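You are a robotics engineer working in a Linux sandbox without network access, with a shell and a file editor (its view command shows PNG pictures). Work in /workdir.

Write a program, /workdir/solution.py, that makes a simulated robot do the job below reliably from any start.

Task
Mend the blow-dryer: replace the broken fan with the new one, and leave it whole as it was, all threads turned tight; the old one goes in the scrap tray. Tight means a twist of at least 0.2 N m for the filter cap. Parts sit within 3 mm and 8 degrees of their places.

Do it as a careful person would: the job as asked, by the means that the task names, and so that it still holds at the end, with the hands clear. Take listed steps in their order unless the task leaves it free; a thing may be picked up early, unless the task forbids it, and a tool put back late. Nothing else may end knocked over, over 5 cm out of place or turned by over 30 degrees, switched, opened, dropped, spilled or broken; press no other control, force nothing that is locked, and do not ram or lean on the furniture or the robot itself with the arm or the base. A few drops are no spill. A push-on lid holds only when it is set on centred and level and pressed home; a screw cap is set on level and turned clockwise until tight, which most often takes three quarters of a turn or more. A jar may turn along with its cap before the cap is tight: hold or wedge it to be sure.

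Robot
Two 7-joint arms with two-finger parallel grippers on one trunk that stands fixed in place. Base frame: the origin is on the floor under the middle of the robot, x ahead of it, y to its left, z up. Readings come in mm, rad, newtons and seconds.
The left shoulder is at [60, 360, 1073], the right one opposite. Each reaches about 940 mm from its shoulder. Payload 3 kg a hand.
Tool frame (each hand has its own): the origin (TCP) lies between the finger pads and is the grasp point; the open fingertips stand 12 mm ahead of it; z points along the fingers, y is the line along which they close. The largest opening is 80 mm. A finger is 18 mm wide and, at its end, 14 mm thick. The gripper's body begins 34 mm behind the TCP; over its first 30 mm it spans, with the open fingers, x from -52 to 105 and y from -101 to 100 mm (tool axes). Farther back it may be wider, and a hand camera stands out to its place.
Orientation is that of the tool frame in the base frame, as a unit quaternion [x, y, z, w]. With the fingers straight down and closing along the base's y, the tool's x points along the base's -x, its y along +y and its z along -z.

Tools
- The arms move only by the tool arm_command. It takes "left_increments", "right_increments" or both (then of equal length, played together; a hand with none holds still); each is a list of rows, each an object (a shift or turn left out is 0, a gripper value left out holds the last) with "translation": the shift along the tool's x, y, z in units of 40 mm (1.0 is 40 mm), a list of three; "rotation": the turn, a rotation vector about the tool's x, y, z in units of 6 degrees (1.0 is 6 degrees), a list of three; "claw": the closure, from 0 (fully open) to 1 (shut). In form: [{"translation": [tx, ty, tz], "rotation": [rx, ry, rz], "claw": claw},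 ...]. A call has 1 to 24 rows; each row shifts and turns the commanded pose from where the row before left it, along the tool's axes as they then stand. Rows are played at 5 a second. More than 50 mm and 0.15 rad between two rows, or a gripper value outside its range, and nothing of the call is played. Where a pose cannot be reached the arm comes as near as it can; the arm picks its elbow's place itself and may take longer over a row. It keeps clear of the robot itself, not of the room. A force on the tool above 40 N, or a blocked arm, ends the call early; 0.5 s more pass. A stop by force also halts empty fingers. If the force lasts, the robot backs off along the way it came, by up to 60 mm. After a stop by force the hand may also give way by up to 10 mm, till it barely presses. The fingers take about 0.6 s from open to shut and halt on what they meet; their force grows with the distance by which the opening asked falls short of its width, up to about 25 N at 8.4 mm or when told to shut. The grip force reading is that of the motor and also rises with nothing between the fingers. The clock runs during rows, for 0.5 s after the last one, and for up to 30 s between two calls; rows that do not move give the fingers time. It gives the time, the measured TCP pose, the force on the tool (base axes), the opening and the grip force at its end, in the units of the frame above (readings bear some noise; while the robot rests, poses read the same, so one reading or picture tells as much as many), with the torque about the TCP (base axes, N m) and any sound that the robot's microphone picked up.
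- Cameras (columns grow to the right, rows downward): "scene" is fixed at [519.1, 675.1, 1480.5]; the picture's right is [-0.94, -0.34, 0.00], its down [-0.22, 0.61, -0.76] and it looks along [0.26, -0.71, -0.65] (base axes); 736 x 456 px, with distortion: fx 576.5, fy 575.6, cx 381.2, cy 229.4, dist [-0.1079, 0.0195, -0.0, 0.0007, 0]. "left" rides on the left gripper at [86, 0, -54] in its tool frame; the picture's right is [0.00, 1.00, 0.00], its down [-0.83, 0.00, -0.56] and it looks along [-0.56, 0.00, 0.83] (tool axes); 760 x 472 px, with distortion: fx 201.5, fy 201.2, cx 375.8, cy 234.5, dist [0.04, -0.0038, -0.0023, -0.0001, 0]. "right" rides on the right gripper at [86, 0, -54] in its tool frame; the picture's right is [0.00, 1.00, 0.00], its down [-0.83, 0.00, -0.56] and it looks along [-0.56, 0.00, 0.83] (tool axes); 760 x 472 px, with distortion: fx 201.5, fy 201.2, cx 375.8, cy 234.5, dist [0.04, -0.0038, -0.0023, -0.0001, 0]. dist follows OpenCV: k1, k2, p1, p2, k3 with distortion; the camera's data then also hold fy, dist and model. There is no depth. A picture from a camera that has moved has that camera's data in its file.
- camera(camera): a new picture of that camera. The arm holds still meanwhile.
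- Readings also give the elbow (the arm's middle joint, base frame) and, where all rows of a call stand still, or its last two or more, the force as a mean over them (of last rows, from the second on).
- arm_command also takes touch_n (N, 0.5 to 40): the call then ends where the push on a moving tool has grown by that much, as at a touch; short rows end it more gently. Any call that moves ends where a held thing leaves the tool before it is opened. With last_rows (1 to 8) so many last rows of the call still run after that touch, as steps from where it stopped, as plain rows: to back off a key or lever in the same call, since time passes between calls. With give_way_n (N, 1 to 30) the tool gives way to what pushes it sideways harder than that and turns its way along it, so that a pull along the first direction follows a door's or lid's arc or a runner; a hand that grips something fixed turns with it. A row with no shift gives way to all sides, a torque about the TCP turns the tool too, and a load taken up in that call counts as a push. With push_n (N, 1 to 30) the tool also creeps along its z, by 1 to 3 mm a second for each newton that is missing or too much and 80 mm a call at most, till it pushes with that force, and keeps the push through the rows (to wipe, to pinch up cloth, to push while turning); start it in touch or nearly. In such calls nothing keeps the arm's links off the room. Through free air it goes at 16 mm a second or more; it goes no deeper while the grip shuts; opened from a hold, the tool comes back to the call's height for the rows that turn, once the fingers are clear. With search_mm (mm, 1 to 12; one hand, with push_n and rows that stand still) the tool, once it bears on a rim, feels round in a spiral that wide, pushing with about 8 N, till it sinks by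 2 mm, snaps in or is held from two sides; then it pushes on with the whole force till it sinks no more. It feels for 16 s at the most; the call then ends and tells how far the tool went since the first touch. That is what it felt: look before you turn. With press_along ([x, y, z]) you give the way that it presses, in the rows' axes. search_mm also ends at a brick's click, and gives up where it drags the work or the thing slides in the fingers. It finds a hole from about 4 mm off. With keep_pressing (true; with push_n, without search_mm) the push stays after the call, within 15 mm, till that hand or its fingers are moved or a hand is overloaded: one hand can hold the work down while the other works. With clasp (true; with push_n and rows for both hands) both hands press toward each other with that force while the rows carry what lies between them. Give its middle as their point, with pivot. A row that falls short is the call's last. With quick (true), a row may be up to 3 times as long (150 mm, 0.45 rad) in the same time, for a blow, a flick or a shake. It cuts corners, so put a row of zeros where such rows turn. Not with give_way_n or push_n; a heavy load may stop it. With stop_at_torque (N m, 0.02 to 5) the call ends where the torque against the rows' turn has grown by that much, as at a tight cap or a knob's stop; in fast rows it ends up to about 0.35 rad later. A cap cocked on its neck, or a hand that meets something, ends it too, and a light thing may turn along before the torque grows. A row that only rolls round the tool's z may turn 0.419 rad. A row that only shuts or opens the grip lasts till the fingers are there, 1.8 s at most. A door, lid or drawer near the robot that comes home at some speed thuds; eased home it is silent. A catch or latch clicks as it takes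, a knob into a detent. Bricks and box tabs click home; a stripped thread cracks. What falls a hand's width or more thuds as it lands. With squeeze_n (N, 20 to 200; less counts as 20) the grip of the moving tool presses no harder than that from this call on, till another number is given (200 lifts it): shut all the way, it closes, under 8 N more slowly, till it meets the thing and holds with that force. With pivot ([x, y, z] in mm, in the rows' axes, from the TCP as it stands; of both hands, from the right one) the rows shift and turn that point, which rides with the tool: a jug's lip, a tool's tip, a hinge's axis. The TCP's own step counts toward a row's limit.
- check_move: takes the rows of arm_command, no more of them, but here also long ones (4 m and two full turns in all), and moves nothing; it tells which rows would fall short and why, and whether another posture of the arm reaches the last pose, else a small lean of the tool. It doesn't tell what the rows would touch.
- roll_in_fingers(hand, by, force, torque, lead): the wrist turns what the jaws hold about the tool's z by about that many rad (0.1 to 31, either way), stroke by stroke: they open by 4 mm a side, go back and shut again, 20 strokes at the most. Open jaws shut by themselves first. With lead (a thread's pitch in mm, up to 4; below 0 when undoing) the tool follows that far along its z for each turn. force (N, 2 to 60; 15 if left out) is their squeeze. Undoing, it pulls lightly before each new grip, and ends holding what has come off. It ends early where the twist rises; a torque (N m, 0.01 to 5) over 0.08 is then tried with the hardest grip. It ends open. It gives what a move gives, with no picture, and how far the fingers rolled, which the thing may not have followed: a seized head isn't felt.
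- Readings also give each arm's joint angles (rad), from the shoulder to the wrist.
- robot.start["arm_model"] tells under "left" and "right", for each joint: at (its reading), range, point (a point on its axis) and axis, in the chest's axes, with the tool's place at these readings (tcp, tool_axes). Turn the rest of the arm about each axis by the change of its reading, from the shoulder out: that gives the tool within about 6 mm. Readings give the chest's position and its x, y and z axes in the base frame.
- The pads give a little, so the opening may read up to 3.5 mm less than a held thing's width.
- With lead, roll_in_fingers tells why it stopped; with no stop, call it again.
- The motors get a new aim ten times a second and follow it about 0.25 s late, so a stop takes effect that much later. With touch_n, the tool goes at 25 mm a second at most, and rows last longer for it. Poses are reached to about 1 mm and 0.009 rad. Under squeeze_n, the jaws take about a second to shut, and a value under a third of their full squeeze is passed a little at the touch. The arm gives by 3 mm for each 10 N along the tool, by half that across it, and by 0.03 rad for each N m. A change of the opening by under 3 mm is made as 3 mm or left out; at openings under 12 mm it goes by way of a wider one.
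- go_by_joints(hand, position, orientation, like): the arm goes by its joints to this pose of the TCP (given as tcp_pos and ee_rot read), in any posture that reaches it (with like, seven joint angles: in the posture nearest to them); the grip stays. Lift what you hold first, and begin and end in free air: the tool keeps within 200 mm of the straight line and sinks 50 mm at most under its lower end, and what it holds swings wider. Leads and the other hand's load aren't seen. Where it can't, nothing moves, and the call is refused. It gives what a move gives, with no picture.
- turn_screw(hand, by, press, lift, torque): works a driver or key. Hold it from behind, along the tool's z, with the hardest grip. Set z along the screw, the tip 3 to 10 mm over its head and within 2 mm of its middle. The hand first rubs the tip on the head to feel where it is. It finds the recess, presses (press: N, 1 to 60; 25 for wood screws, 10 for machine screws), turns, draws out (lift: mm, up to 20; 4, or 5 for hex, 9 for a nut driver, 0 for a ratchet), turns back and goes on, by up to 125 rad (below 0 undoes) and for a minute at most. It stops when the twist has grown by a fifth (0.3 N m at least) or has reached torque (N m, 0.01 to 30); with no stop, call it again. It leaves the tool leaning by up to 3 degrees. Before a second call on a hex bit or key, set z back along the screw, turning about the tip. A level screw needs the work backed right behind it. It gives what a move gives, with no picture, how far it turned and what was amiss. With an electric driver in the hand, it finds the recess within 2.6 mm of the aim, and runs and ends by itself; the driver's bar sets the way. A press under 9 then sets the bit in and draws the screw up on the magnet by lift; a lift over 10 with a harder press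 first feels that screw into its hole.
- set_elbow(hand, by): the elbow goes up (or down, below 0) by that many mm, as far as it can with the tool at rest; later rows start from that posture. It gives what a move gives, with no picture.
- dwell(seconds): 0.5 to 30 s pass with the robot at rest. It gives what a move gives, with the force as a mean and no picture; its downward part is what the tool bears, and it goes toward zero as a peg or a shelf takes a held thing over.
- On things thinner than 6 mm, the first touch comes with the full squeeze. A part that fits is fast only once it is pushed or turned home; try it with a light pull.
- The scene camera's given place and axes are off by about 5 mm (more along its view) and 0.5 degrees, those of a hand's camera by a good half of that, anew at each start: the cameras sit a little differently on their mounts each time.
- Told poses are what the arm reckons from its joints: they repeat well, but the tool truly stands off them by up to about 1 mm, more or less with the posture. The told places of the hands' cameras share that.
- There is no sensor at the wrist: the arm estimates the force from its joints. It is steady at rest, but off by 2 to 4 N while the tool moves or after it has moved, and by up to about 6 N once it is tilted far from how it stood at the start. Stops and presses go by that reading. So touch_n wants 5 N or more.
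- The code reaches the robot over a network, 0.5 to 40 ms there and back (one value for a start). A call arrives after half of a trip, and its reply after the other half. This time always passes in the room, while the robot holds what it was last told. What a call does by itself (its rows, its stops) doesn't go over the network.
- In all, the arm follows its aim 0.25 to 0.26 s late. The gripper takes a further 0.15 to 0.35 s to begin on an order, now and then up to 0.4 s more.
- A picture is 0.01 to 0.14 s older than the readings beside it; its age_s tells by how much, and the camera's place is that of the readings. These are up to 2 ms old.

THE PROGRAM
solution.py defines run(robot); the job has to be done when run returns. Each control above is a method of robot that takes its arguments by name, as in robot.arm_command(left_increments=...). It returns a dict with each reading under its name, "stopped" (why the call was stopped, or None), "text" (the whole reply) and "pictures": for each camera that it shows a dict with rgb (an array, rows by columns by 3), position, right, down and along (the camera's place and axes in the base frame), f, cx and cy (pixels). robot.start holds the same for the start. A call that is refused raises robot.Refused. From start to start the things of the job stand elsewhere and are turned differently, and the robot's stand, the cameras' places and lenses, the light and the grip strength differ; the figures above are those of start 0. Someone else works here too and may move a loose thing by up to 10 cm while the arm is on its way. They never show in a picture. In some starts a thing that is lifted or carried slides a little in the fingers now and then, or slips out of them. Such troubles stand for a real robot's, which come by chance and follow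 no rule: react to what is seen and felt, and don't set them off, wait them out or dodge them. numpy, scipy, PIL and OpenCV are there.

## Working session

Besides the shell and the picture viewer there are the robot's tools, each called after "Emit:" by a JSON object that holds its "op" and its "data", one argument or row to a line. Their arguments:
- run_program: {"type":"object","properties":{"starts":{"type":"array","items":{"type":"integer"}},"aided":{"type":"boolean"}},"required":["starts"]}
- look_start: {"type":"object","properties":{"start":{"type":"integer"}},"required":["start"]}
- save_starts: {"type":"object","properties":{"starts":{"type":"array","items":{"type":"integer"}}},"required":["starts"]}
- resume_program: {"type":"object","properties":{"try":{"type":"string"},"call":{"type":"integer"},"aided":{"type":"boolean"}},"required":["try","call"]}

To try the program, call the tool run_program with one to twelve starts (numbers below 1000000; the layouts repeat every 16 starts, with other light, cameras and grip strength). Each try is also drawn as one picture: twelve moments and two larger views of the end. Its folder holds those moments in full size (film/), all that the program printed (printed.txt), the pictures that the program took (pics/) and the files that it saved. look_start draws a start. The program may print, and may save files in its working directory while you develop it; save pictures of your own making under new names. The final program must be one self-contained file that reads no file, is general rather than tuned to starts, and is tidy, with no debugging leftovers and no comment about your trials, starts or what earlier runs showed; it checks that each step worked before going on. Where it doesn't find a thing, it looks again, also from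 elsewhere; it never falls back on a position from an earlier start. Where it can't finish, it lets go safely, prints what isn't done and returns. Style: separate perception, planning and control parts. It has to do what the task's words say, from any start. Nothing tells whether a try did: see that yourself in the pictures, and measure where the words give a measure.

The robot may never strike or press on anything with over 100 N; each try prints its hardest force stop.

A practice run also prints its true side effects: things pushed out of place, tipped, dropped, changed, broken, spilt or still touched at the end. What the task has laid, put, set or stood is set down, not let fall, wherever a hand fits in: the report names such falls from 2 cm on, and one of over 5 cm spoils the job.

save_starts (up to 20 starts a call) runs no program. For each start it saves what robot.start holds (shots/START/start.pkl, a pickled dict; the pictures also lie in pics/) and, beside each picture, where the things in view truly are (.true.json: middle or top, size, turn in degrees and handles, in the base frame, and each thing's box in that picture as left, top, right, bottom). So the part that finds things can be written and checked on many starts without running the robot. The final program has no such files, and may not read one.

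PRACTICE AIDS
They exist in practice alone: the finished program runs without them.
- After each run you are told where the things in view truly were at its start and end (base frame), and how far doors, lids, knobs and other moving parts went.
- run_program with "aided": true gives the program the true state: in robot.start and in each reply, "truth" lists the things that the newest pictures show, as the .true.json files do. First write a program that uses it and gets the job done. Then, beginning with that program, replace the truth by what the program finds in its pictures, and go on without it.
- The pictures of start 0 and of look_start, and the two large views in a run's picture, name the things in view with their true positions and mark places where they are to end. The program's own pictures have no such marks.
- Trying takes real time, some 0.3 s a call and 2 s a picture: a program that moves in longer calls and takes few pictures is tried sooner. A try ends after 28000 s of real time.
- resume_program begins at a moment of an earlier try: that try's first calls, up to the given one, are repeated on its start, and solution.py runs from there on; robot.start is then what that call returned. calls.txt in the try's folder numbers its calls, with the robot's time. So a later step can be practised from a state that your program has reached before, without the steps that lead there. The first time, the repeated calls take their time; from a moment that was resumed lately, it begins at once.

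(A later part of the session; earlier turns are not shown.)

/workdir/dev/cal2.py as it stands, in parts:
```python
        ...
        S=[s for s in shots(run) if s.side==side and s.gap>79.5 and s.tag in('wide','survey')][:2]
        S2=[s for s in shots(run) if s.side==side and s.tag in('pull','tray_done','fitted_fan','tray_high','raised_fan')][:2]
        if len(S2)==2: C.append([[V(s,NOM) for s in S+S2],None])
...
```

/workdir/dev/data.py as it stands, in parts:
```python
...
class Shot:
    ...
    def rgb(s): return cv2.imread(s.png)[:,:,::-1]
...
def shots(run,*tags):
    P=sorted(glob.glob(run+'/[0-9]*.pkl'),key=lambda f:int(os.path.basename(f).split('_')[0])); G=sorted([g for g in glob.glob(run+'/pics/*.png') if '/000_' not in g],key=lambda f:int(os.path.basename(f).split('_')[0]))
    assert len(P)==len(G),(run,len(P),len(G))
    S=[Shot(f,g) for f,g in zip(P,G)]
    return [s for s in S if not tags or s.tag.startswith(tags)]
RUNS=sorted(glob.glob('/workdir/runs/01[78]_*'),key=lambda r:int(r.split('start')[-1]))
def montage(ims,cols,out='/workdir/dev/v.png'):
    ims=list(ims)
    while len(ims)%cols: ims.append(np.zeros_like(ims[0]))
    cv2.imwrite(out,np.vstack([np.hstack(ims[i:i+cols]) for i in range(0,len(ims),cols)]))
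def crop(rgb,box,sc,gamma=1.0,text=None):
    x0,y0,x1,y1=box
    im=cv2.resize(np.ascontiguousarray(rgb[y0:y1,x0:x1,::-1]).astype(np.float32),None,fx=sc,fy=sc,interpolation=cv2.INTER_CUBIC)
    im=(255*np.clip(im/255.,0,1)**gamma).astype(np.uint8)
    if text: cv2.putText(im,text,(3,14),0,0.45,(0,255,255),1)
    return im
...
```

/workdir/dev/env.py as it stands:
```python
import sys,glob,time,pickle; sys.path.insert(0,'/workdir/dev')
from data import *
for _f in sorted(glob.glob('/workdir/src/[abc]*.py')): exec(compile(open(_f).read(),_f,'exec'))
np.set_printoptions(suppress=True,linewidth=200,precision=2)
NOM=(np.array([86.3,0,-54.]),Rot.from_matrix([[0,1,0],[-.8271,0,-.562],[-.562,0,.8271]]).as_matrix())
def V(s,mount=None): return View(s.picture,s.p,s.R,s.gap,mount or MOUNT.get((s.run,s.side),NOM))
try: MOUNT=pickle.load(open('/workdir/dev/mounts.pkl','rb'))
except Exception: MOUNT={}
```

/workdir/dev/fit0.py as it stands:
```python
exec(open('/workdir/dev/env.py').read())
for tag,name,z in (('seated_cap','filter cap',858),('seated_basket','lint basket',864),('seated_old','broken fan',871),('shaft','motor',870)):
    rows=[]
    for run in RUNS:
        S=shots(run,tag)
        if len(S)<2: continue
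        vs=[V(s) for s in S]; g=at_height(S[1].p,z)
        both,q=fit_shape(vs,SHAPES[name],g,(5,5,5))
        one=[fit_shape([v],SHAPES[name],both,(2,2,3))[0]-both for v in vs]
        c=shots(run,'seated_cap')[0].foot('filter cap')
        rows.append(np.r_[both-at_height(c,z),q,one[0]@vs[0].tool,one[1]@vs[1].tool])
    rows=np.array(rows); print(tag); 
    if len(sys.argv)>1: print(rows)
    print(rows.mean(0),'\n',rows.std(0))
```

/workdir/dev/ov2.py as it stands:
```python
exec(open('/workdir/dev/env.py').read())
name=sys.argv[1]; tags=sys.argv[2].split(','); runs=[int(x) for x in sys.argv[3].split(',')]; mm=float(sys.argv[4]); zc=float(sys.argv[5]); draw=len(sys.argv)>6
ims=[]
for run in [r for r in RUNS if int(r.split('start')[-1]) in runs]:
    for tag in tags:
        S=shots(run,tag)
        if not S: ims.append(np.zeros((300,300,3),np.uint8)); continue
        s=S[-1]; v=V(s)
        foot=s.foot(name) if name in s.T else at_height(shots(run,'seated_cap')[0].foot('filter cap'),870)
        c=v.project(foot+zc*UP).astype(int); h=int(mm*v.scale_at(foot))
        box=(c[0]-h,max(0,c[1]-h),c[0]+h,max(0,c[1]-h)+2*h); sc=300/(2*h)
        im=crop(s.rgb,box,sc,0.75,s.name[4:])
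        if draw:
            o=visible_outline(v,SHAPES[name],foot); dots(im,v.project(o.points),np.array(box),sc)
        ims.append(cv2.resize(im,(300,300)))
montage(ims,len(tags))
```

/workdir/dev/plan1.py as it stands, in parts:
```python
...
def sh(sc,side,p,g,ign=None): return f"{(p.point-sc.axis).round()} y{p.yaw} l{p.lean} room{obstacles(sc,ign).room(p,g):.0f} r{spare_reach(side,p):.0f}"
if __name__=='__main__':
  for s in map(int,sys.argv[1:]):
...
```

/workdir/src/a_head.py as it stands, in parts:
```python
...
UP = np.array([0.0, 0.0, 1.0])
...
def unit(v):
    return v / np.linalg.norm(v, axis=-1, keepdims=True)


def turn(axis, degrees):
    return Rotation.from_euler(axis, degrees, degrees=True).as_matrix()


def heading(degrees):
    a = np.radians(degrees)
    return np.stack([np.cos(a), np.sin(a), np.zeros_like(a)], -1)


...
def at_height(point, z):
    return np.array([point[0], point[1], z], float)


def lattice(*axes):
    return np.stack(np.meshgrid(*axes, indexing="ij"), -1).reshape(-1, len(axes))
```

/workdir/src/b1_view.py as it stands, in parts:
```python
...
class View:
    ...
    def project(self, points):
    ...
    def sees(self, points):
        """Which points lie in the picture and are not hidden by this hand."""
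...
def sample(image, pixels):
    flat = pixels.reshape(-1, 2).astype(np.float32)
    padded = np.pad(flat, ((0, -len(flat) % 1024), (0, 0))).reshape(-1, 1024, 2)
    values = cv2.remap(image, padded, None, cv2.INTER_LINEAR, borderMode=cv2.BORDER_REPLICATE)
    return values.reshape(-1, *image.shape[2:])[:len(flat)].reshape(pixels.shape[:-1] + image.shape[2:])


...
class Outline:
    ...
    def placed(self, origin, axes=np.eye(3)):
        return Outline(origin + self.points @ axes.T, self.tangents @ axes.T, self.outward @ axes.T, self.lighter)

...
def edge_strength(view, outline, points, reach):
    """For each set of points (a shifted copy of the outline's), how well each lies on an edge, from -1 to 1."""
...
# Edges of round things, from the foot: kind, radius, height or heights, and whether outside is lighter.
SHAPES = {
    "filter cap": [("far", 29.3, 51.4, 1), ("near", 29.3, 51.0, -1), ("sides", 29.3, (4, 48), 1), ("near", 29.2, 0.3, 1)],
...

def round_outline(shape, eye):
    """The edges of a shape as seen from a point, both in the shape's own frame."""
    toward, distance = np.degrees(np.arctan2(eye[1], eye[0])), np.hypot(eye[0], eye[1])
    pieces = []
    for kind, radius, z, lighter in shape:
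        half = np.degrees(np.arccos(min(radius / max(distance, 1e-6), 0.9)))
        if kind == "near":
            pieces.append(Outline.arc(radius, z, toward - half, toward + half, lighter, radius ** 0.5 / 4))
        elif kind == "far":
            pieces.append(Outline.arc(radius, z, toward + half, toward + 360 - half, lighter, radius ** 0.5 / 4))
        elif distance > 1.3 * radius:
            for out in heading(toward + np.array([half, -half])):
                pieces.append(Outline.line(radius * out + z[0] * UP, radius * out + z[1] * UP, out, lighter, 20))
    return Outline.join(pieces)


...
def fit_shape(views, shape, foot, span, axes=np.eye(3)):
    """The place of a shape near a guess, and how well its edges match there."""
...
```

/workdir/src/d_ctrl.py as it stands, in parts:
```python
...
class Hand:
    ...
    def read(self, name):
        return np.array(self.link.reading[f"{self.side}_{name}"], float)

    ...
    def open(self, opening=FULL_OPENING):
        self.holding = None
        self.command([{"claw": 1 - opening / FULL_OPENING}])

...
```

View /workdir/dev/v.png

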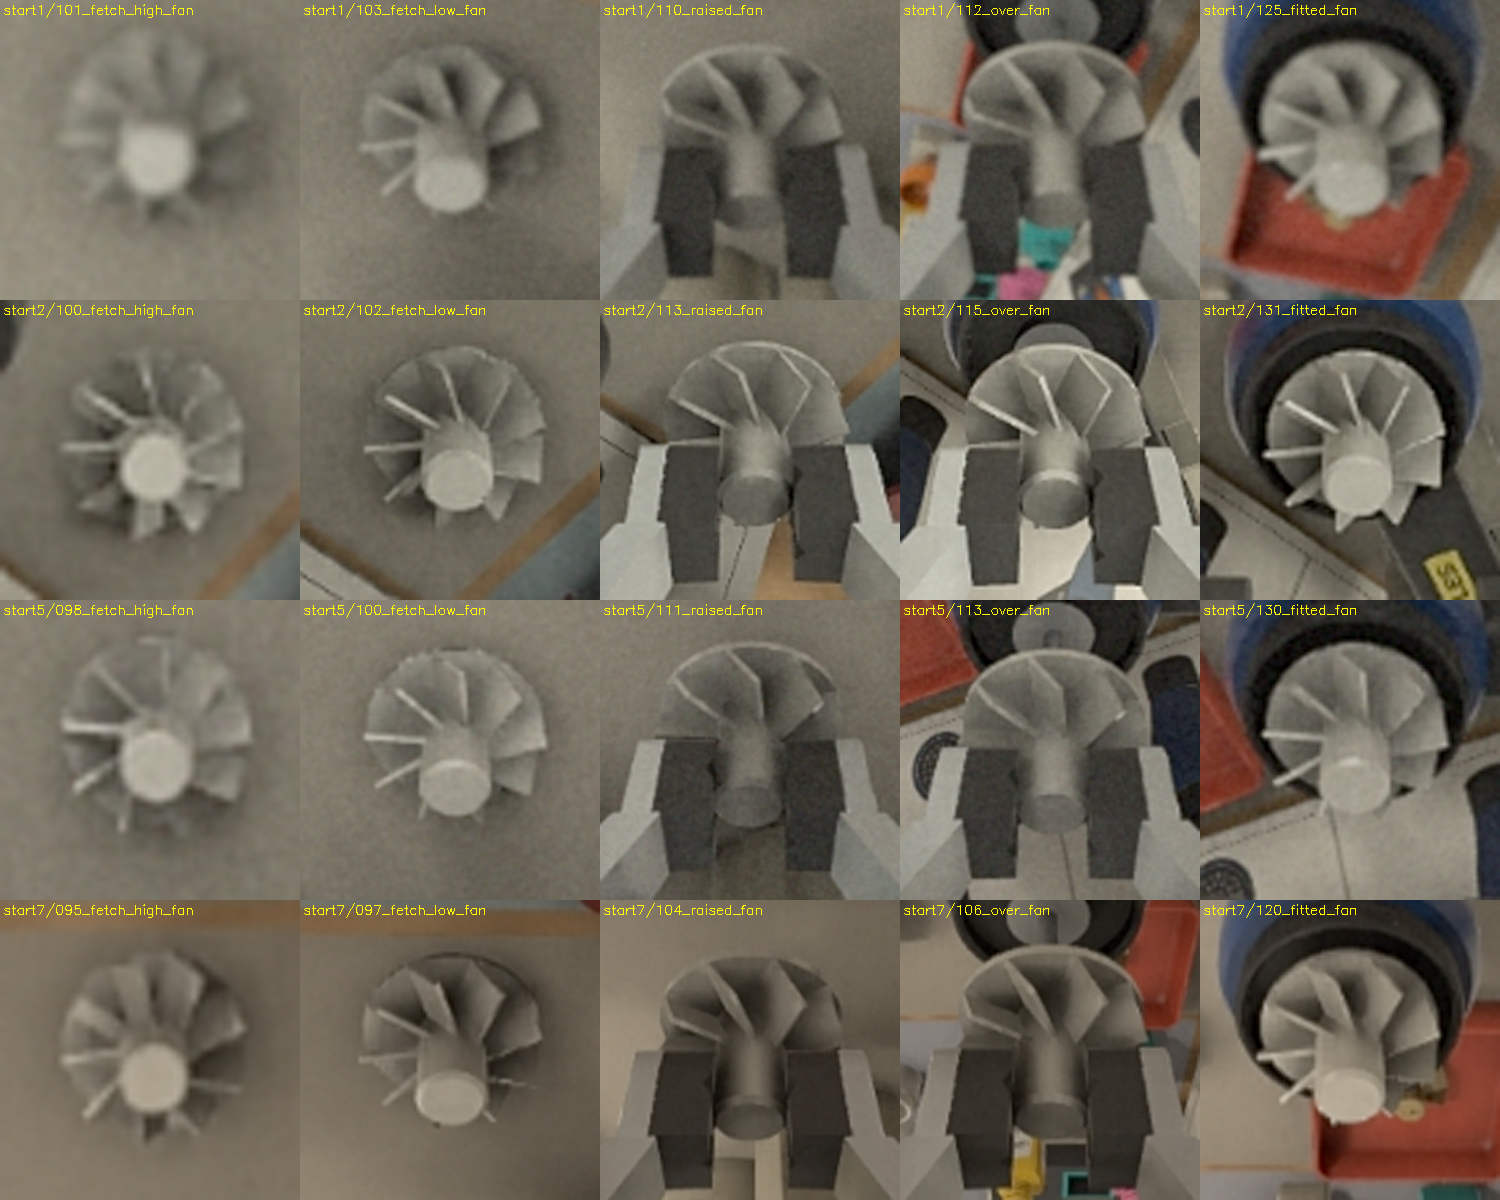

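```bash
cd /workdir && cat > dev/tune2.py <<'EOF'
exec(open('/workdir/dev/env.py').read())
# whole-shape tuning: every picture gets its own small shift (fit), every edge its own (r,z)
def load(name,tags):
    D=[]
    for run in RUNS:
        for s in shots(run,*tags):
            if name=='motor': foot=at_height(shots(run,'fitted_fan')[0].foot('new fan'),870) if shots(run,'fitted_fan') else None
            else: foot=s.foot(name) if name in s.T and s.T[name]['tilt']<1.5 else None
            if foot is not None: D.append((s,V(s),foot))
    return D
def scan(D,kind,rs,zs,feet=None):
    M=np.zeros((len(zs),len(rs),3))
    for k,(s,v,foot) in enumerate(D):
        if feet is not None: foot=feet[k]
        for j,r in enumerate(rs):
            o=round_outline([(kind,r,0 if kind!='sides' else (0,1),1)],v.origin-foot).placed(foot)
            pts=o.points[None]+zs[:,None,None]*UP; ok=v.sees(pts); mid=o.placed(zs.mean()*UP)
            M[:,j,0]+=(edge_strength(v,mid,pts,0.8)*ok).sum(1); M[:,j,1]+=ok.sum(1)
    return M[...,0]/np.maximum(M[...,1],1)
def peaks(M,rs,zs,n=5):
    P=np.abs(M); pk=(P==ndimage.maximum_filter(P,5))&(P>0.06)
    return [(float(rs[j]),float(zs[i]),round(float(M[i,j]),2)) for i,j in sorted(zip(*np.nonzero(pk)),key=lambda t:-P[t])[:n]]
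if __name__=='__main__' and len(sys.argv)>3:
    D=load(sys.argv[1],sys.argv[2].split(','))
    for rng in sys.argv[3:]:
        R0,R1,Z0,Z1=[float(x) for x in rng.split(',')]; rs=np.arange(R0,R1,0.25); zs=np.arange(Z0,Z1,0.25)
        A=scan(D,'far',rs,zs); B=scan(D,'near',rs,zs)
        print(len(D),rng,'\n  far',peaks(A,rs,zs),'\n  near',peaks(B,rs,zs),'\n  both',peaks((A+B)/2,rs,zs))
EOF
for t in fetch_low_fan fetch_high_fan over_fan raised_fan fitted_fan; do echo $t; python3 dev/tune2.py "new fan" $t 4,9,19,28 17,22,-3,13; done; echo old;  python3 dev/tune2.py "broken fan" seated_old 4,9,19,28 17,22,-3,13; echo motor; python3 dev/tune2.py motor shaft 7,13,-6,6 20,36,-18,4 1,4,8,18
```

```text
fetch_low_fan
13 4,9,19,28 
  far [(6.75, 22.5, -0.53), (8.75, 26.5, 0.06)] 
  near [(7.25, 22.5, -0.46)] 
  both [(7.0, 22.25, -0.49)]
13 17,22,-3,13 
  far [(19.75, 2.0, -0.16), (19.25, 7.25, -0.15), (21.75, 11.25, 0.07), (17.0, -3.0, 0.07)] 
  near [(19.75, 1.75, -0.21), (21.75, -0.5, 0.13), (17.0, 10.0, 0.09), (19.75, 11.25, -0.08), (17.0, 2.0, 0.07)] 
  both [(19.75, 1.75, -0.18), (19.0, 8.75, -0.1)]
fetch_high_fan
14 4,9,19,28 
  far [(6.75, 21.0, -0.61), (6.5, 22.0, -0.61), (7.0, 20.25, -0.61)] 
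  near [(7.0, 21.75, -0.54), (7.25, 22.75, -0.54)] 
  both [(6.75, 21.0, -0.58)]
14 17,22,-3,13 
  far [(21.75, 12.75, 0.13), (20.5, -3.0, -0.09)] 
  near [(20.0, 3.5, -0.14), (20.25, 4.75, -0.14), (17.0, 12.75, 0.13)] 
  both [(19.75, 1.75, -0.11), (17.0, 11.5, 0.07), (17.0, 8.25, 0.07)]
over_fan
12 4,9,19,28 
  far [(4.0, 19.0, -0.23), (4.5, 27.25, 0.09), (8.5, 21.0, 0.07)] 
  near [(4.75, 20.25, -0.25), (8.75, 26.25, 0.12), (4.0, 22.75, 0.1), (6.0, 27.75, -0.08), (6.25, 26.0, -0.07)] 
  both [(4.0, 19.0, -0.23), (7.75, 25.5, 0.08), (7.75, 23.5, -0.08)]
12 17,22,-3,13 
  far [(17.25, 8.0, -0.22), (20.0, 6.5, -0.14), (21.75, 5.0, -0.13)] 
  near [(20.0, 0.25, -0.42), (18.5, 1.25, 0.29), (17.25, 10.5, 0.08), (19.0, 12.75, 0.08), (17.75, 11.25, 0.08)] 
  both [(20.75, 1.5, -0.2), (20.0, 0.25, -0.19), (21.75, 3.0, -0.18), (18.5, 1.25, 0.15), (17.25, 8.0, -0.09)]
raised_fan
12 4,9,19,28 
  far [(4.0, 19.0, -0.24), (6.0, 27.5, -0.09), (8.5, 26.25, -0.08), (7.5, 26.75, -0.08), (6.75, 23.0, 0.07)] 
  near [(5.0, 20.75, -0.25), (8.75, 26.0, 0.15), (4.0, 22.75, 0.11), (6.0, 27.75, -0.08), (6.0, 25.75, -0.07)] 
  both [(4.0, 19.0, -0.23), (8.5, 23.75, -0.11), (6.0, 27.75, -0.08), (7.5, 26.75, -0.06)]
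12 17,22,-3,13 
  far [(17.0, 8.5, -0.22), (19.0, 7.0, -0.2), (20.25, -2.75, -0.07), (20.25, 12.0, -0.07), (21.5, 11.25, -0.06)] 
  near [(18.5, 1.0, 0.25), (20.25, 0.5, -0.22), (17.0, 2.75, 0.09), (17.75, 12.75, 0.08)] 
  both [(20.0, 0.25, -0.14), (18.0, 0.5, 0.13), (20.0, 3.5, 0.09), (19.0, 7.0, -0.09), (17.0, 8.5, -0.08)]
fitted_fan
12 4,9,19,28 
  far [(6.75, 22.75, -0.45)] 
  near [(7.25, 22.5, -0.37)] 
  both [(7.0, 22.25, -0.41)]
12 17,22,-3,13 
  far [(20.0, 1.5, -0.33), (19.0, 9.25, -0.16), (21.75, 11.75, 0.11), (17.0, -3.0, 0.07), (17.0, -1.75, 0.06)] 
  near [(19.75, -0.25, -0.61), (19.5, -1.0, -0.61), (17.0, 9.0, 0.1), (17.0, 4.0, 0.07)] 
  both [(20.25, 0.75, -0.46)]
old
24 4,9,19,28 
  far [(7.0, 23.0, -0.13), (7.25, 19.0, -0.1), (4.0, 20.75, 0.07)] 
  near [(7.0, 22.5, -0.27), (7.5, 19.0, -0.15)] 
  both [(7.25, 22.75, -0.2), (7.25, 19.0, -0.13), (4.0, 19.0, -0.09)]
24 17,22,-3,13 
  far [(20.0, 0.75, -0.27), (21.75, 3.5, 0.26), (17.5, 10.0, 0.11), (18.0, 9.25, 0.11), (17.0, -2.5, 0.08)] 
  near [(19.5, -0.75, -0.46), (17.0, 8.75, 0.08)] 
  both [(20.0, 0.5, -0.36), (17.0, 10.0, 0.09)]
motor
24 7,13,-6,6 
  far [(11.25, 0.0, -0.42), (7.0, -1.75, 0.07)] 
  near [(11.0, 0.0, -0.51), (7.0, 5.25, 0.15)] 
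  both [(11.25, 0.25, -0.46), (7.0, -6.0, -0.17), (7.0, 0.5, 0.07)]
24 20,36,-18,4 
  far [(25.5, -1.0, 0.33), (24.5, -2.75, 0.3), (26.0, -4.0, 0.3), (20.0, -9.25, -0.16), (21.0, -3.75, -0.13)] 
  near [(29.75, -12.25, 0.24), (24.5, 0.25, 0.14)] 
  both [(24.5, 0.25, 0.23), (23.75, -1.75, 0.22), (31.0, -8.75, 0.21), (27.0, -18.0, 0.07), (23.5, -12.75, -0.07)]
24 1,4,8,18 
  far [(2.5, 14.0, -0.51), (1.0, 10.75, 0.2), (3.75, 16.75, 0.19)] 
  near [(2.5, 13.75, -0.46), (1.0, 17.25, 0.22), (3.75, 11.25, 0.08), (3.0, 10.0, 0.07)] 
  both [(2.5, 13.75, -0.48), (2.0, 17.75, 0.15), (1.25, 9.75, 0.08)]
```

```bash
cd /workdir && python3 dev/ov2.py "motor" shaft,seated_old,pull,gripped_old,lifted_old 1,2,5,7 48 5
```

```text
(no output)
```

View /workdir/dev/v.png

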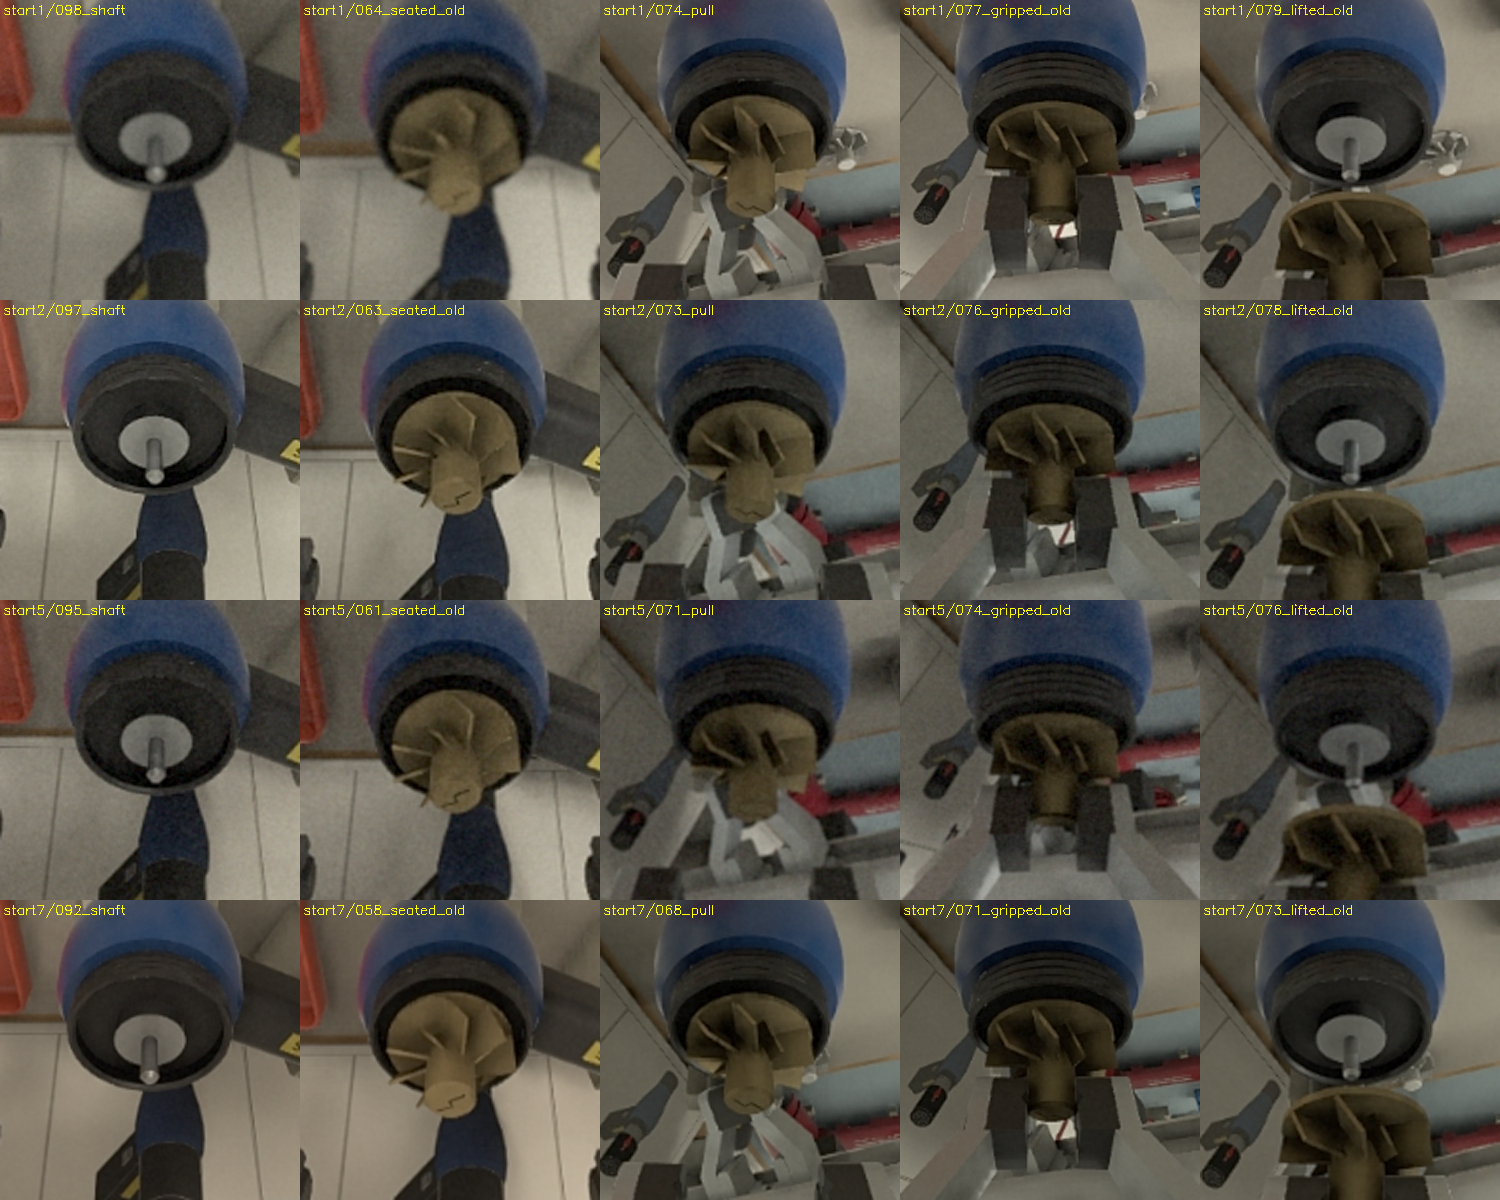

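```bash
cd /workdir && python3 - <<'EOF'
import re
s=open('src/b1_view.py').read()
a=s.index('SHAPES = {'); b=s.index('def round_outline')
s=s[:a]+'''CAP_EDGES = [("far", 28.8, 49.8, 1), ("sides", 28.9, (6, 44), 1), ("near", 29.0, 0.0, 1)]
BASKET_TOP = [("far", 22.3, 38.0, 0), ("far", 20.0, 37.7, 1), ("near", 22.4, 36.3, -1), ("near", 19.5, 36.5, 1),
              ("sides", 22.3, (10, 32), 0)]
FAN_EDGES = [("far", 6.9, 22.5, -1), ("near", 7.1, 22.5, -1), ("near", 20.0, 0.5, -1)]
SHAPES = {
    "filter cap": CAP_EDGES,
    "lint basket": BASKET_TOP + [("near", 23.0, -0.3, 1)],
    "seated basket": BASKET_TOP + [("near", 23.2, 7.5, -1)],
    "new fan": FAN_EDGES,
    "held fan": [("near", 20.0, 0.25, -1), ("near", 18.6, 1.3, 1), ("sides", 6.6, (12, 21), -1)],
    "broken fan": FAN_EDGES,
    "motor": [("far", 11.2, 0.0, -1), ("near", 11.1, 0.0, -1), ("far", 2.5, 13.9, -1), ("near", 2.5, 13.9, -1)],
}


'''+s[b:]
open('src/b1_view.py','w').write(s)
EOF
cat > dev/fit1.py <<'EOF'
exec(open('/workdir/dev/tune2.py').read().split("if __name__")[0])
rng=np.random.default_rng(0)
def ev(name,shape,tags):
    D=load(name,tags.split(',')); rows=[]
    for s,v,foot in D:
        yaw=turn('z',np.degrees(np.arctan2(-v.tool[0,1],v.tool[1,1])))
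        g=foot+rng.uniform(-2,2,3)
        a,qa=fit_shape([v],SHAPES[shape],g,(5,5,5)); b,qb=fit_shape([v],SHAPES[shape],at_height(g,foot[2]),(5,5,0))
        rows.append(np.r_[(a-foot)@yaw,qa,((b-foot)@yaw)[:2],qb])
    rows=np.array(rows); print(f'{shape:14s}{tags:34s}n={len(rows)} free',rows[:,:4].mean(0),rows[:,:4].std(0),'qmin %.2f'%rows[:,3].min(),' fixed',rows[:,4:].mean(0),rows[:,4:6].std(0))
    return rows
if __name__=='__main__':
  for a in [('filter cap','filter cap','seated_cap'),('filter cap','filter cap','parked_cap,fetch_low_cap'),('filter cap','filter cap','fetch_high_cap'),('filter cap','filter cap','lifted_cap,carried_cap,raised_cap'),('filter cap','filter cap','over_cap'),
    ('lint basket','seated basket','seated_basket'),('lint basket','lint basket','parked_basket,fetch_low_basket'),('lint basket','lint basket','fetch_high_basket'),('lint basket','lint basket','carried_basket,raised_basket'),('lint basket','lint basket','over_basket'),
    ('new fan','new fan','fetch_low_fan'),('new fan','new fan','fetch_high_fan'),('new fan','held fan','raised_fan'),('new fan','held fan','over_fan'),('new fan','new fan','fitted_fan'),('broken fan','broken fan','seated_old'),('broken fan','broken fan','pull'),('motor','motor','shaft')]: ev(*a)
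EOF
python3 dev/fit1.py; sed -i "s/('seated_basket','lint basket',864)/('seated_basket','seated basket',864)/" dev/fit0.py; python3 dev/fit0.py
```

```text
filter cap    seated_cap                        n=26 free [-0.03 -0.3  -0.36  0.34] [0.49 0.4  0.61 0.03] qmin 0.28  fixed [-0.41 -0.26  0.34] [0.71 0.42]
filter cap    parked_cap,fetch_low_cap          n=23 free [-0.11  0.11 -0.21  0.44] [0.51 0.52 0.57 0.04] qmin 0.36  fixed [-0.26  0.11  0.44] [0.73 0.52]
filter cap    fetch_high_cap                    n=11 free [-0.08  0.03 -0.42  0.45] [0.72 0.82 0.45 0.04] qmin 0.39  fixed [-0.2   0.03  0.45] [0.8  0.81]
filter cap    lifted_cap,carried_cap,raised_cap n=33 free [-0.04  0.13  0.3   0.36] [0.73 0.68 0.85 0.05] qmin 0.29  fixed [0.16 0.3  0.34] [0.55 0.64]
filter cap    over_cap                          n=10 free [-0.45  0.43  0.35  0.39] [0.56 0.52 0.51 0.02] qmin 0.35  fixed [-0.25  0.4   0.37] [0.86 0.53]
seated basket seated_basket                     n=24 free [-0.83  0.05  0.66  0.31] [0.6  0.43 0.56 0.03] qmin 0.26  fixed [-0.35  0.05  0.31] [0.56 0.44]
lint basket   parked_basket,fetch_low_basket    n=24 free [-0.33  0.03 -0.13  0.24] [0.62 0.39 0.89 0.03] qmin 0.18  fixed [-0.43  0.08  0.24] [0.81 0.4 ]
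lint basket   fetch_high_basket                 n=12 free [ 1.38  0.04 -4.59  0.16] [1.22 0.62 3.77 0.04] qmin 0.10  fixed [-0.18 -0.14  0.14] [2.79 0.65]
lint basket   carried_basket,raised_basket      n=23 free [-0.14  0.3   0.44  0.35] [0.48 0.48 0.42 0.04] qmin 0.27  fixed [0.59 0.27 0.33] [0.75 0.45]
lint basket   over_basket                       n=11 free [-0.2   0.2   0.29  0.32] [0.46 0.51 0.73 0.02] qmin 0.27  fixed [0.13 0.17 0.31] [1.04 0.46]
new fan       fetch_low_fan                     n=13 free [ 1.85 -0.5  -2.88  0.45] [1.16 1.08 1.16 0.09] qmin 0.15  fixed [ 0.63 -0.09  0.42] [0.95 0.6 ]
new fan       fetch_high_fan                    n=14 free [ 1.93 -0.04 -6.13  0.44] [1.41 0.93 2.13 0.04] qmin 0.35  fixed [ 0.   -0.12  0.43] [1.06 0.73]
held fan      raised_fan                        n=12 free [ 0.9   0.08 -1.49  0.33] [2.19 0.43 2.85 0.06] qmin 0.19  fixed [-0.1   0.06  0.32] [0.6  0.43]
held fan      over_fan                          n=12 free [-0.07  0.22 -0.14  0.43] [2.77 0.46 3.6  0.03] qmin 0.39  fixed [0.   0.26 0.42] [0.45 0.43]
new fan       fitted_fan                        n=12 free [-0.07  0.07 -0.02  0.56] [0.96 0.56 1.43 0.06] qmin 0.39  fixed [-0.04  0.09  0.56] [0.63 0.56]
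broken fan    seated_old                        n=24 free [ 0.3   0.16 -0.5   0.34] [1.28 0.5  2.13 0.04] qmin 0.24  fixed [0.02 0.18 0.33] [0.47 0.5 ]
broken fan    pull                              n=12 free [ 2.31  0.6  -1.65  0.24] [3.78 1.89 4.28 0.03] qmin 0.20  fixed [ 0.09 -0.19  0.19] [1.06 1.08]
motor         shaft                             n=24 free [-0.2   0.09  0.3   0.58] [0.79 0.69 0.75 0.03] qmin 0.52  fixed [0.07 0.09 0.58] [0.78 0.69]
seated_cap
[-0.21 -0.34 -0.37  0.34  0.42  0.01 -0.4  -0.38 -0.04  0.39] 
 [0.24 0.48 0.38 0.02 0.34 0.07 0.38 0.3  0.09 0.25]
seated_basket
[ 0.04  0.71  0.15  0.3   0.87 -0.03 -0.83 -0.   -0.17 -0.18] 
 [0.48 0.72 0.31 0.02 0.24 0.15 0.31 0.32 0.09 0.31]
seated_old
[ 0.51  0.63  0.34  0.33 -0.16 -0.03  0.23 -0.71  0.14  1.08] 
 [0.49 0.46 0.54 0.04 0.87 0.15 1.29 0.93 0.15 1.43]
shaft
[ 0.53  0.67  0.44  0.56 -0.23 -0.01  0.19 -0.13  0.01  0.14] 
 [0.23 0.56 0.48 0.03 0.66 0.16 0.57 0.54 0.16 0.66]
```

```bash
cd /workdir
python3 - <<'EOF'
exec(open('/workdir/dev/env.py').read())
S=shots(RUNS[1],'wide','survey')
ims=[crop(s.rgb,(0,0,760,472),1,0.8,s.name[4:]+s.side) for s in S]
sc=cv2.imread(RUNS[1]+'/pics/000_scene.png') if glob.glob(RUNS[1]+'/pics/000_scene.png') else cv2.imread('/workdir/shots/2/pics/000_scene.png')
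ims.append(cv2.resize(sc,(760,472)))
montage(ims,2)
EOF
```

```text
(no output)
```

View /workdir/dev/v.png

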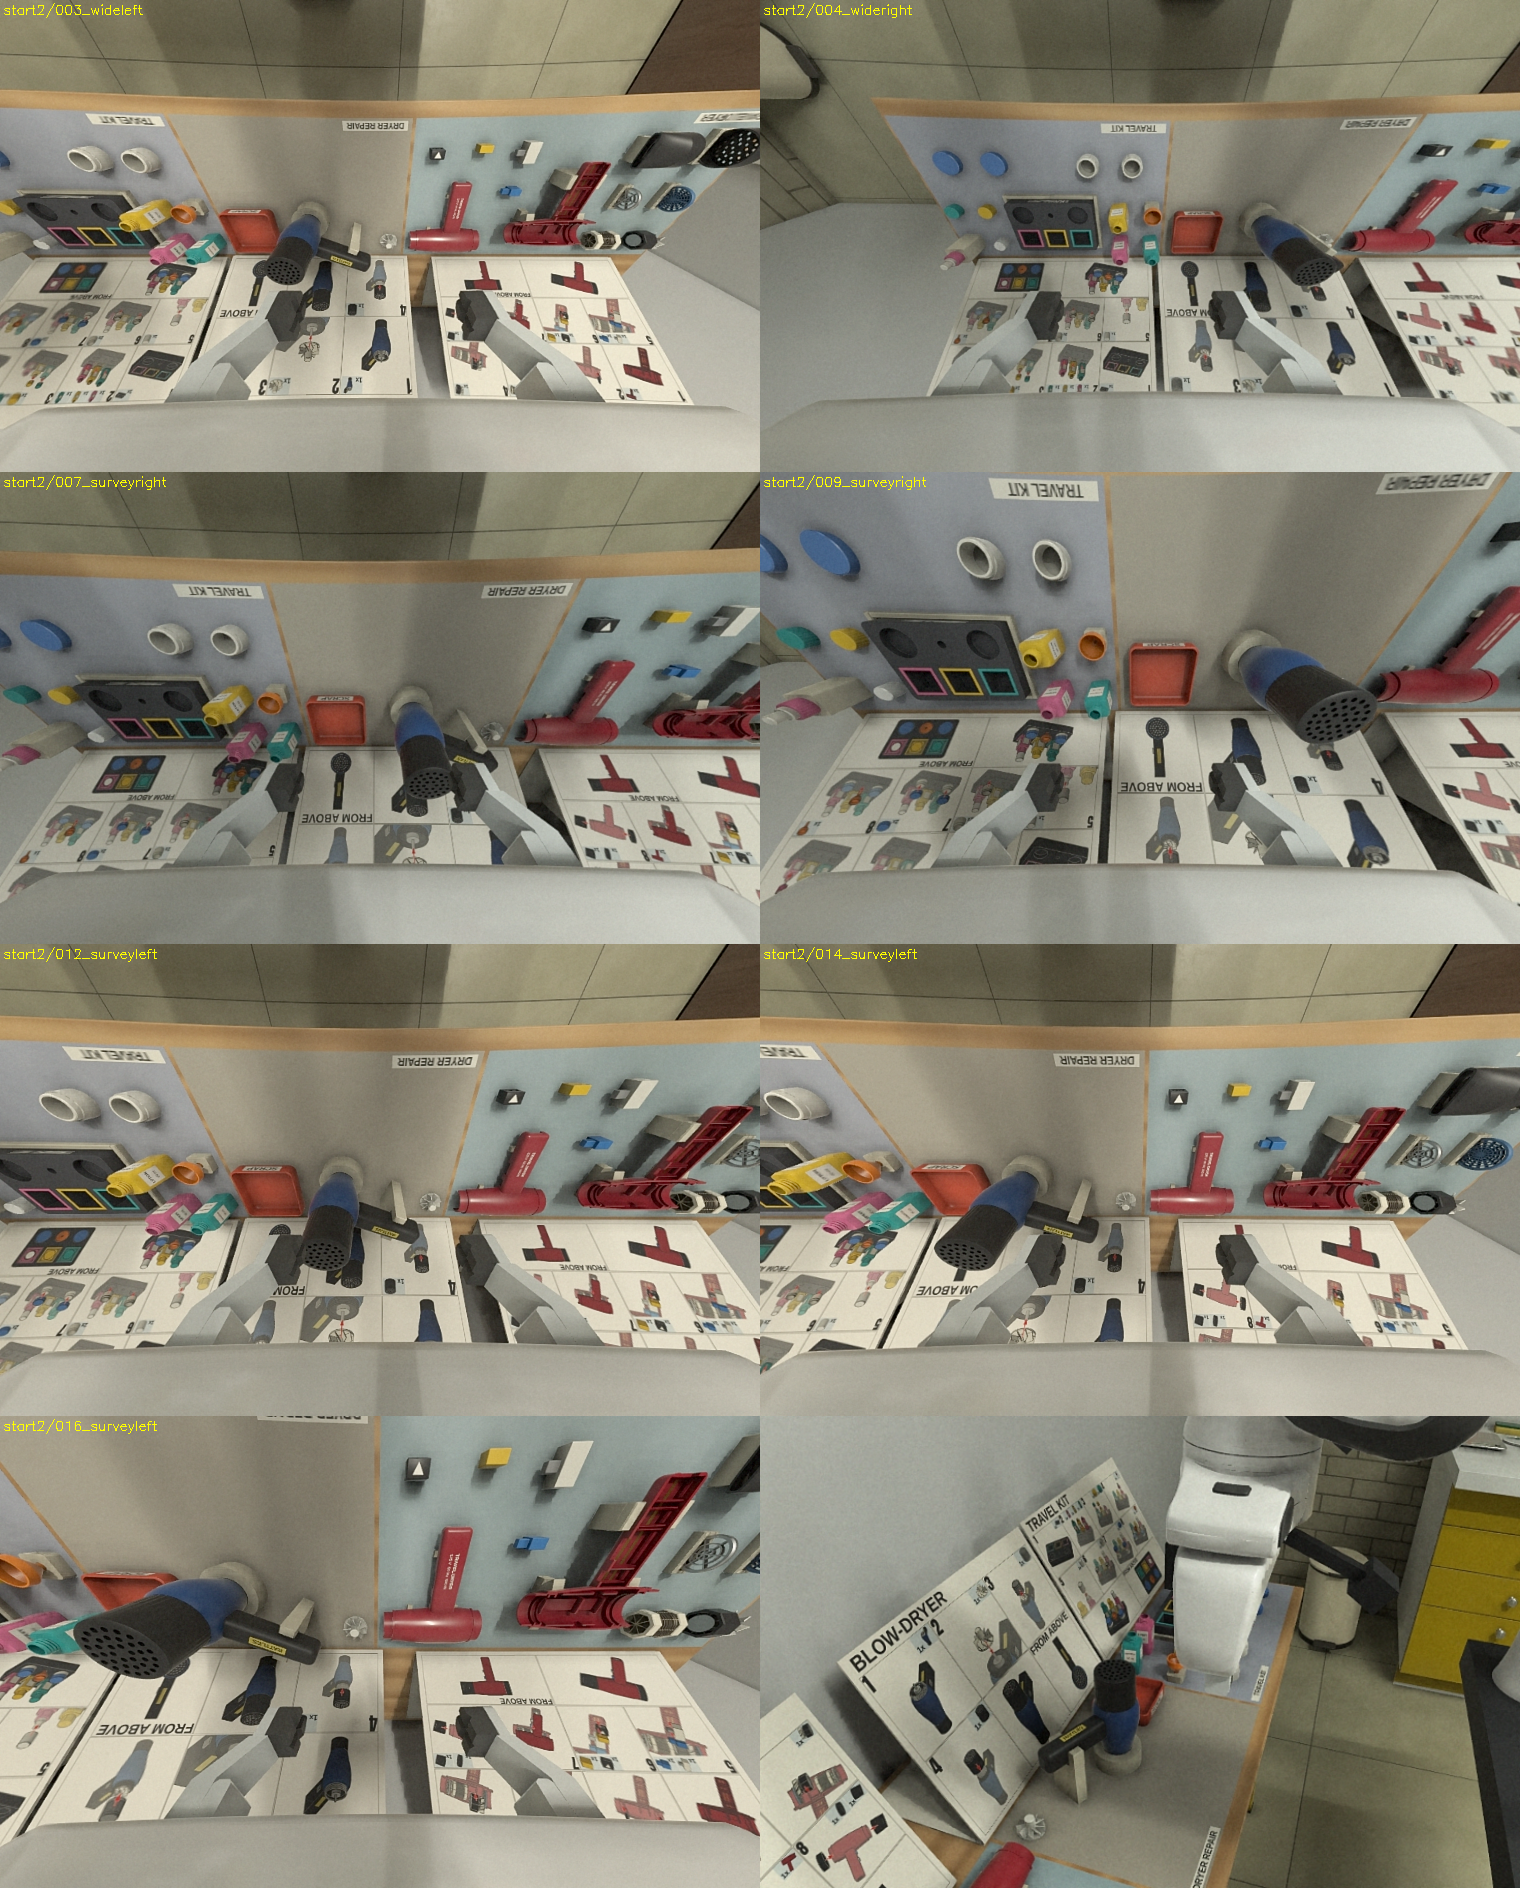

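```bash
cd /workdir && cat > dev/col1.py <<'EOF'
exec(open('/workdir/dev/env.py').read())
def ch(c): c=c.reshape(-1,3); c=np.median(c,0); l=np.log(c+4); return np.array([l[2]-l[0], l[1]-(l[0]+l[2])/2, c.mean()])
R={}
for run in RUNS:
    c=at_height(shots(run,'seated_cap')[0].foot('filter cap'),740)
    for s in shots(run,'wide','survey'):
        v=V(s); t=unit(at_height(v.origin-c,0))
        wb=ch(v.rgb[::4,::4]); body=ch(v.rgb[430:465,250:510])
        pts={'blue':c+33*t+np.array([80,90,100])[:,None]*UP,'cap':c+29*t+np.array([125,140,155])[:,None]*UP,'mat':c+lattice([-140,-100],[-60,0,60,100],[0]),
             'lav':c+lattice([-150,-130],[-215,-230],[0]),'teal':c+lattice([-160,-150],[215,225],[0]),'wood':c+lattice([-195,-200],[-60,0,60],[0]),'label':c+77.6*heading(65)+105*UP+lattice([-1,1],[-1,1],[0]),'leaf':c+lattice([117+.68*20],[-160,-40,60,190],[20])}
        if s.tray: pts['tray']=at_height(s.tray['top'],744)+lattice([-10,10],[-10,10],[0])
        R.setdefault('median',[]).append(np.r_[wb,wb]); R.setdefault('body',[]).append(np.r_[body,body[:2]-wb[:2],body[2]/wb[2]])
        m=ch(sample(v.rgb,v.project(pts['mat'])))
        for k,P in pts.items():
            if not v.sees(P).all(): continue
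            x=ch(sample(v.rgb,v.project(P))); R.setdefault(k,[]).append(np.r_[x,x[:2]-wb[:2],x[2]/wb[2],x[:2]-m[:2],x[2]/m[2]])
for k,r in R.items():
    r=np.array(r); print(f'{k:7s}',len(r),'p5',np.percentile(r,5,axis=0),'\n           p95',np.percentile(r,95,axis=0))
EOF
python3 dev/col1.py
```

```text
median  91 p5 [-0.25  0.03 86.   -0.25  0.03 86.  ] 
           p95 [ -0.06   0.09 121.5   -0.06   0.09 121.5 ]
body    91 p5 [-0.19  0.03 85.5  -0.03 -0.04  0.96] 
           p95 [ -0.02   0.06 149.67   0.11   0.01   1.37]
blue    91 p5 [ 0.4  -0.09 30.82  0.52 -0.15  0.32  0.61 -0.11  0.37] 
           p95 [ 0.78 -0.01 52.65  0.93 -0.04  0.52  1.02 -0.04  0.56]
cap     91 p5 [-0.34 -0.02 14.87 -0.18 -0.08  0.17 -0.09 -0.07  0.18] 
           p95 [-0.08  0.07 26.02  0.07  0.02  0.24  0.26  0.08  0.27]
mat     91 p5 [-0.6  -0.07 55.79 -0.39 -0.13  0.62  0.    0.    1.  ] 
           p95 [ -0.1    0.06 117.95   0.03   0.02   1.08   0.     0.     1.  ]
lav     78 p5 [ -0.03  -0.01 102.25   0.13  -0.08   1.12   0.21  -0.06   1.09] 
           p95 [  0.13   0.02 141.06   0.25  -0.02   1.26   0.59   0.07   1.92]
teal    79 p5 [ 0.    0.05 81.2   0.17 -0.01  0.8   0.25  0.01  0.75] 
           p95 [  0.15   0.09 140.09   0.3    0.03   1.26   0.64   0.15   1.95]
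wood    65 p5 [-0.76  0.06 66.18 -0.52 -0.    0.71 -0.51  0.01  0.81] 
           p95 [-0.57  0.1  99.29 -0.41  0.03  0.96 -0.12  0.14  1.08]
label   69 p5 [-1.14  0.01 14.76 -0.92 -0.04  0.15 -0.84 -0.04  0.16] 
           p95 [ 0.    0.42 93.66  0.11  0.36  0.9   0.13  0.4   0.96]
leaf    69 p5 [-0.33  0.03 58.13 -0.12 -0.03  0.58 -0.13 -0.01  0.59] 
           p95 [ -0.07   0.1  134.27   0.05   0.04   1.3    0.35   0.12   1.48]
tray    91 p5 [-1.35 -0.32 25.97 -1.13 -0.38  0.24 -1.11 -0.36  0.25] 
           p95 [-0.17  0.03 81.15 -0.03 -0.02  0.74  0.06 -0.02  0.84]
```

```bash
cd /workdir && cat > dev/or1.py <<'EOF'
exec(open('/workdir/dev/env.py').read())
ims=[]
for run in RUNS[:12]:
    c=at_height(shots(run,'seated_cap')[0].foot('filter cap'),740)
    xs=np.arange(160,-230,-2.); ys=np.arange(300,-300,-2.)
    P=(c+lattice(xs,ys,[0])).reshape(len(xs),len(ys),3); st=[]
    for s in shots(run,'wide','survey'):
        v=V(s); w=np.median(v.rgb[430:465,250:510].reshape(-1,3),0)
        o=sample(v.rgb,v.project(P))/(w/w.mean())/v.brightness*110; o[~v.sees(P)]=np.nan; st.append(o)
    m=np.nan_to_num(np.nanmedian(st,0)); ims.append(crop(np.clip(m,0,255),(0,0,len(ys),len(xs)),1.6,0.85,run[-7:]))
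montage(ims,3)
EOF
python3 dev/or1.py 2>/dev/null
```

```text
(no output)
```

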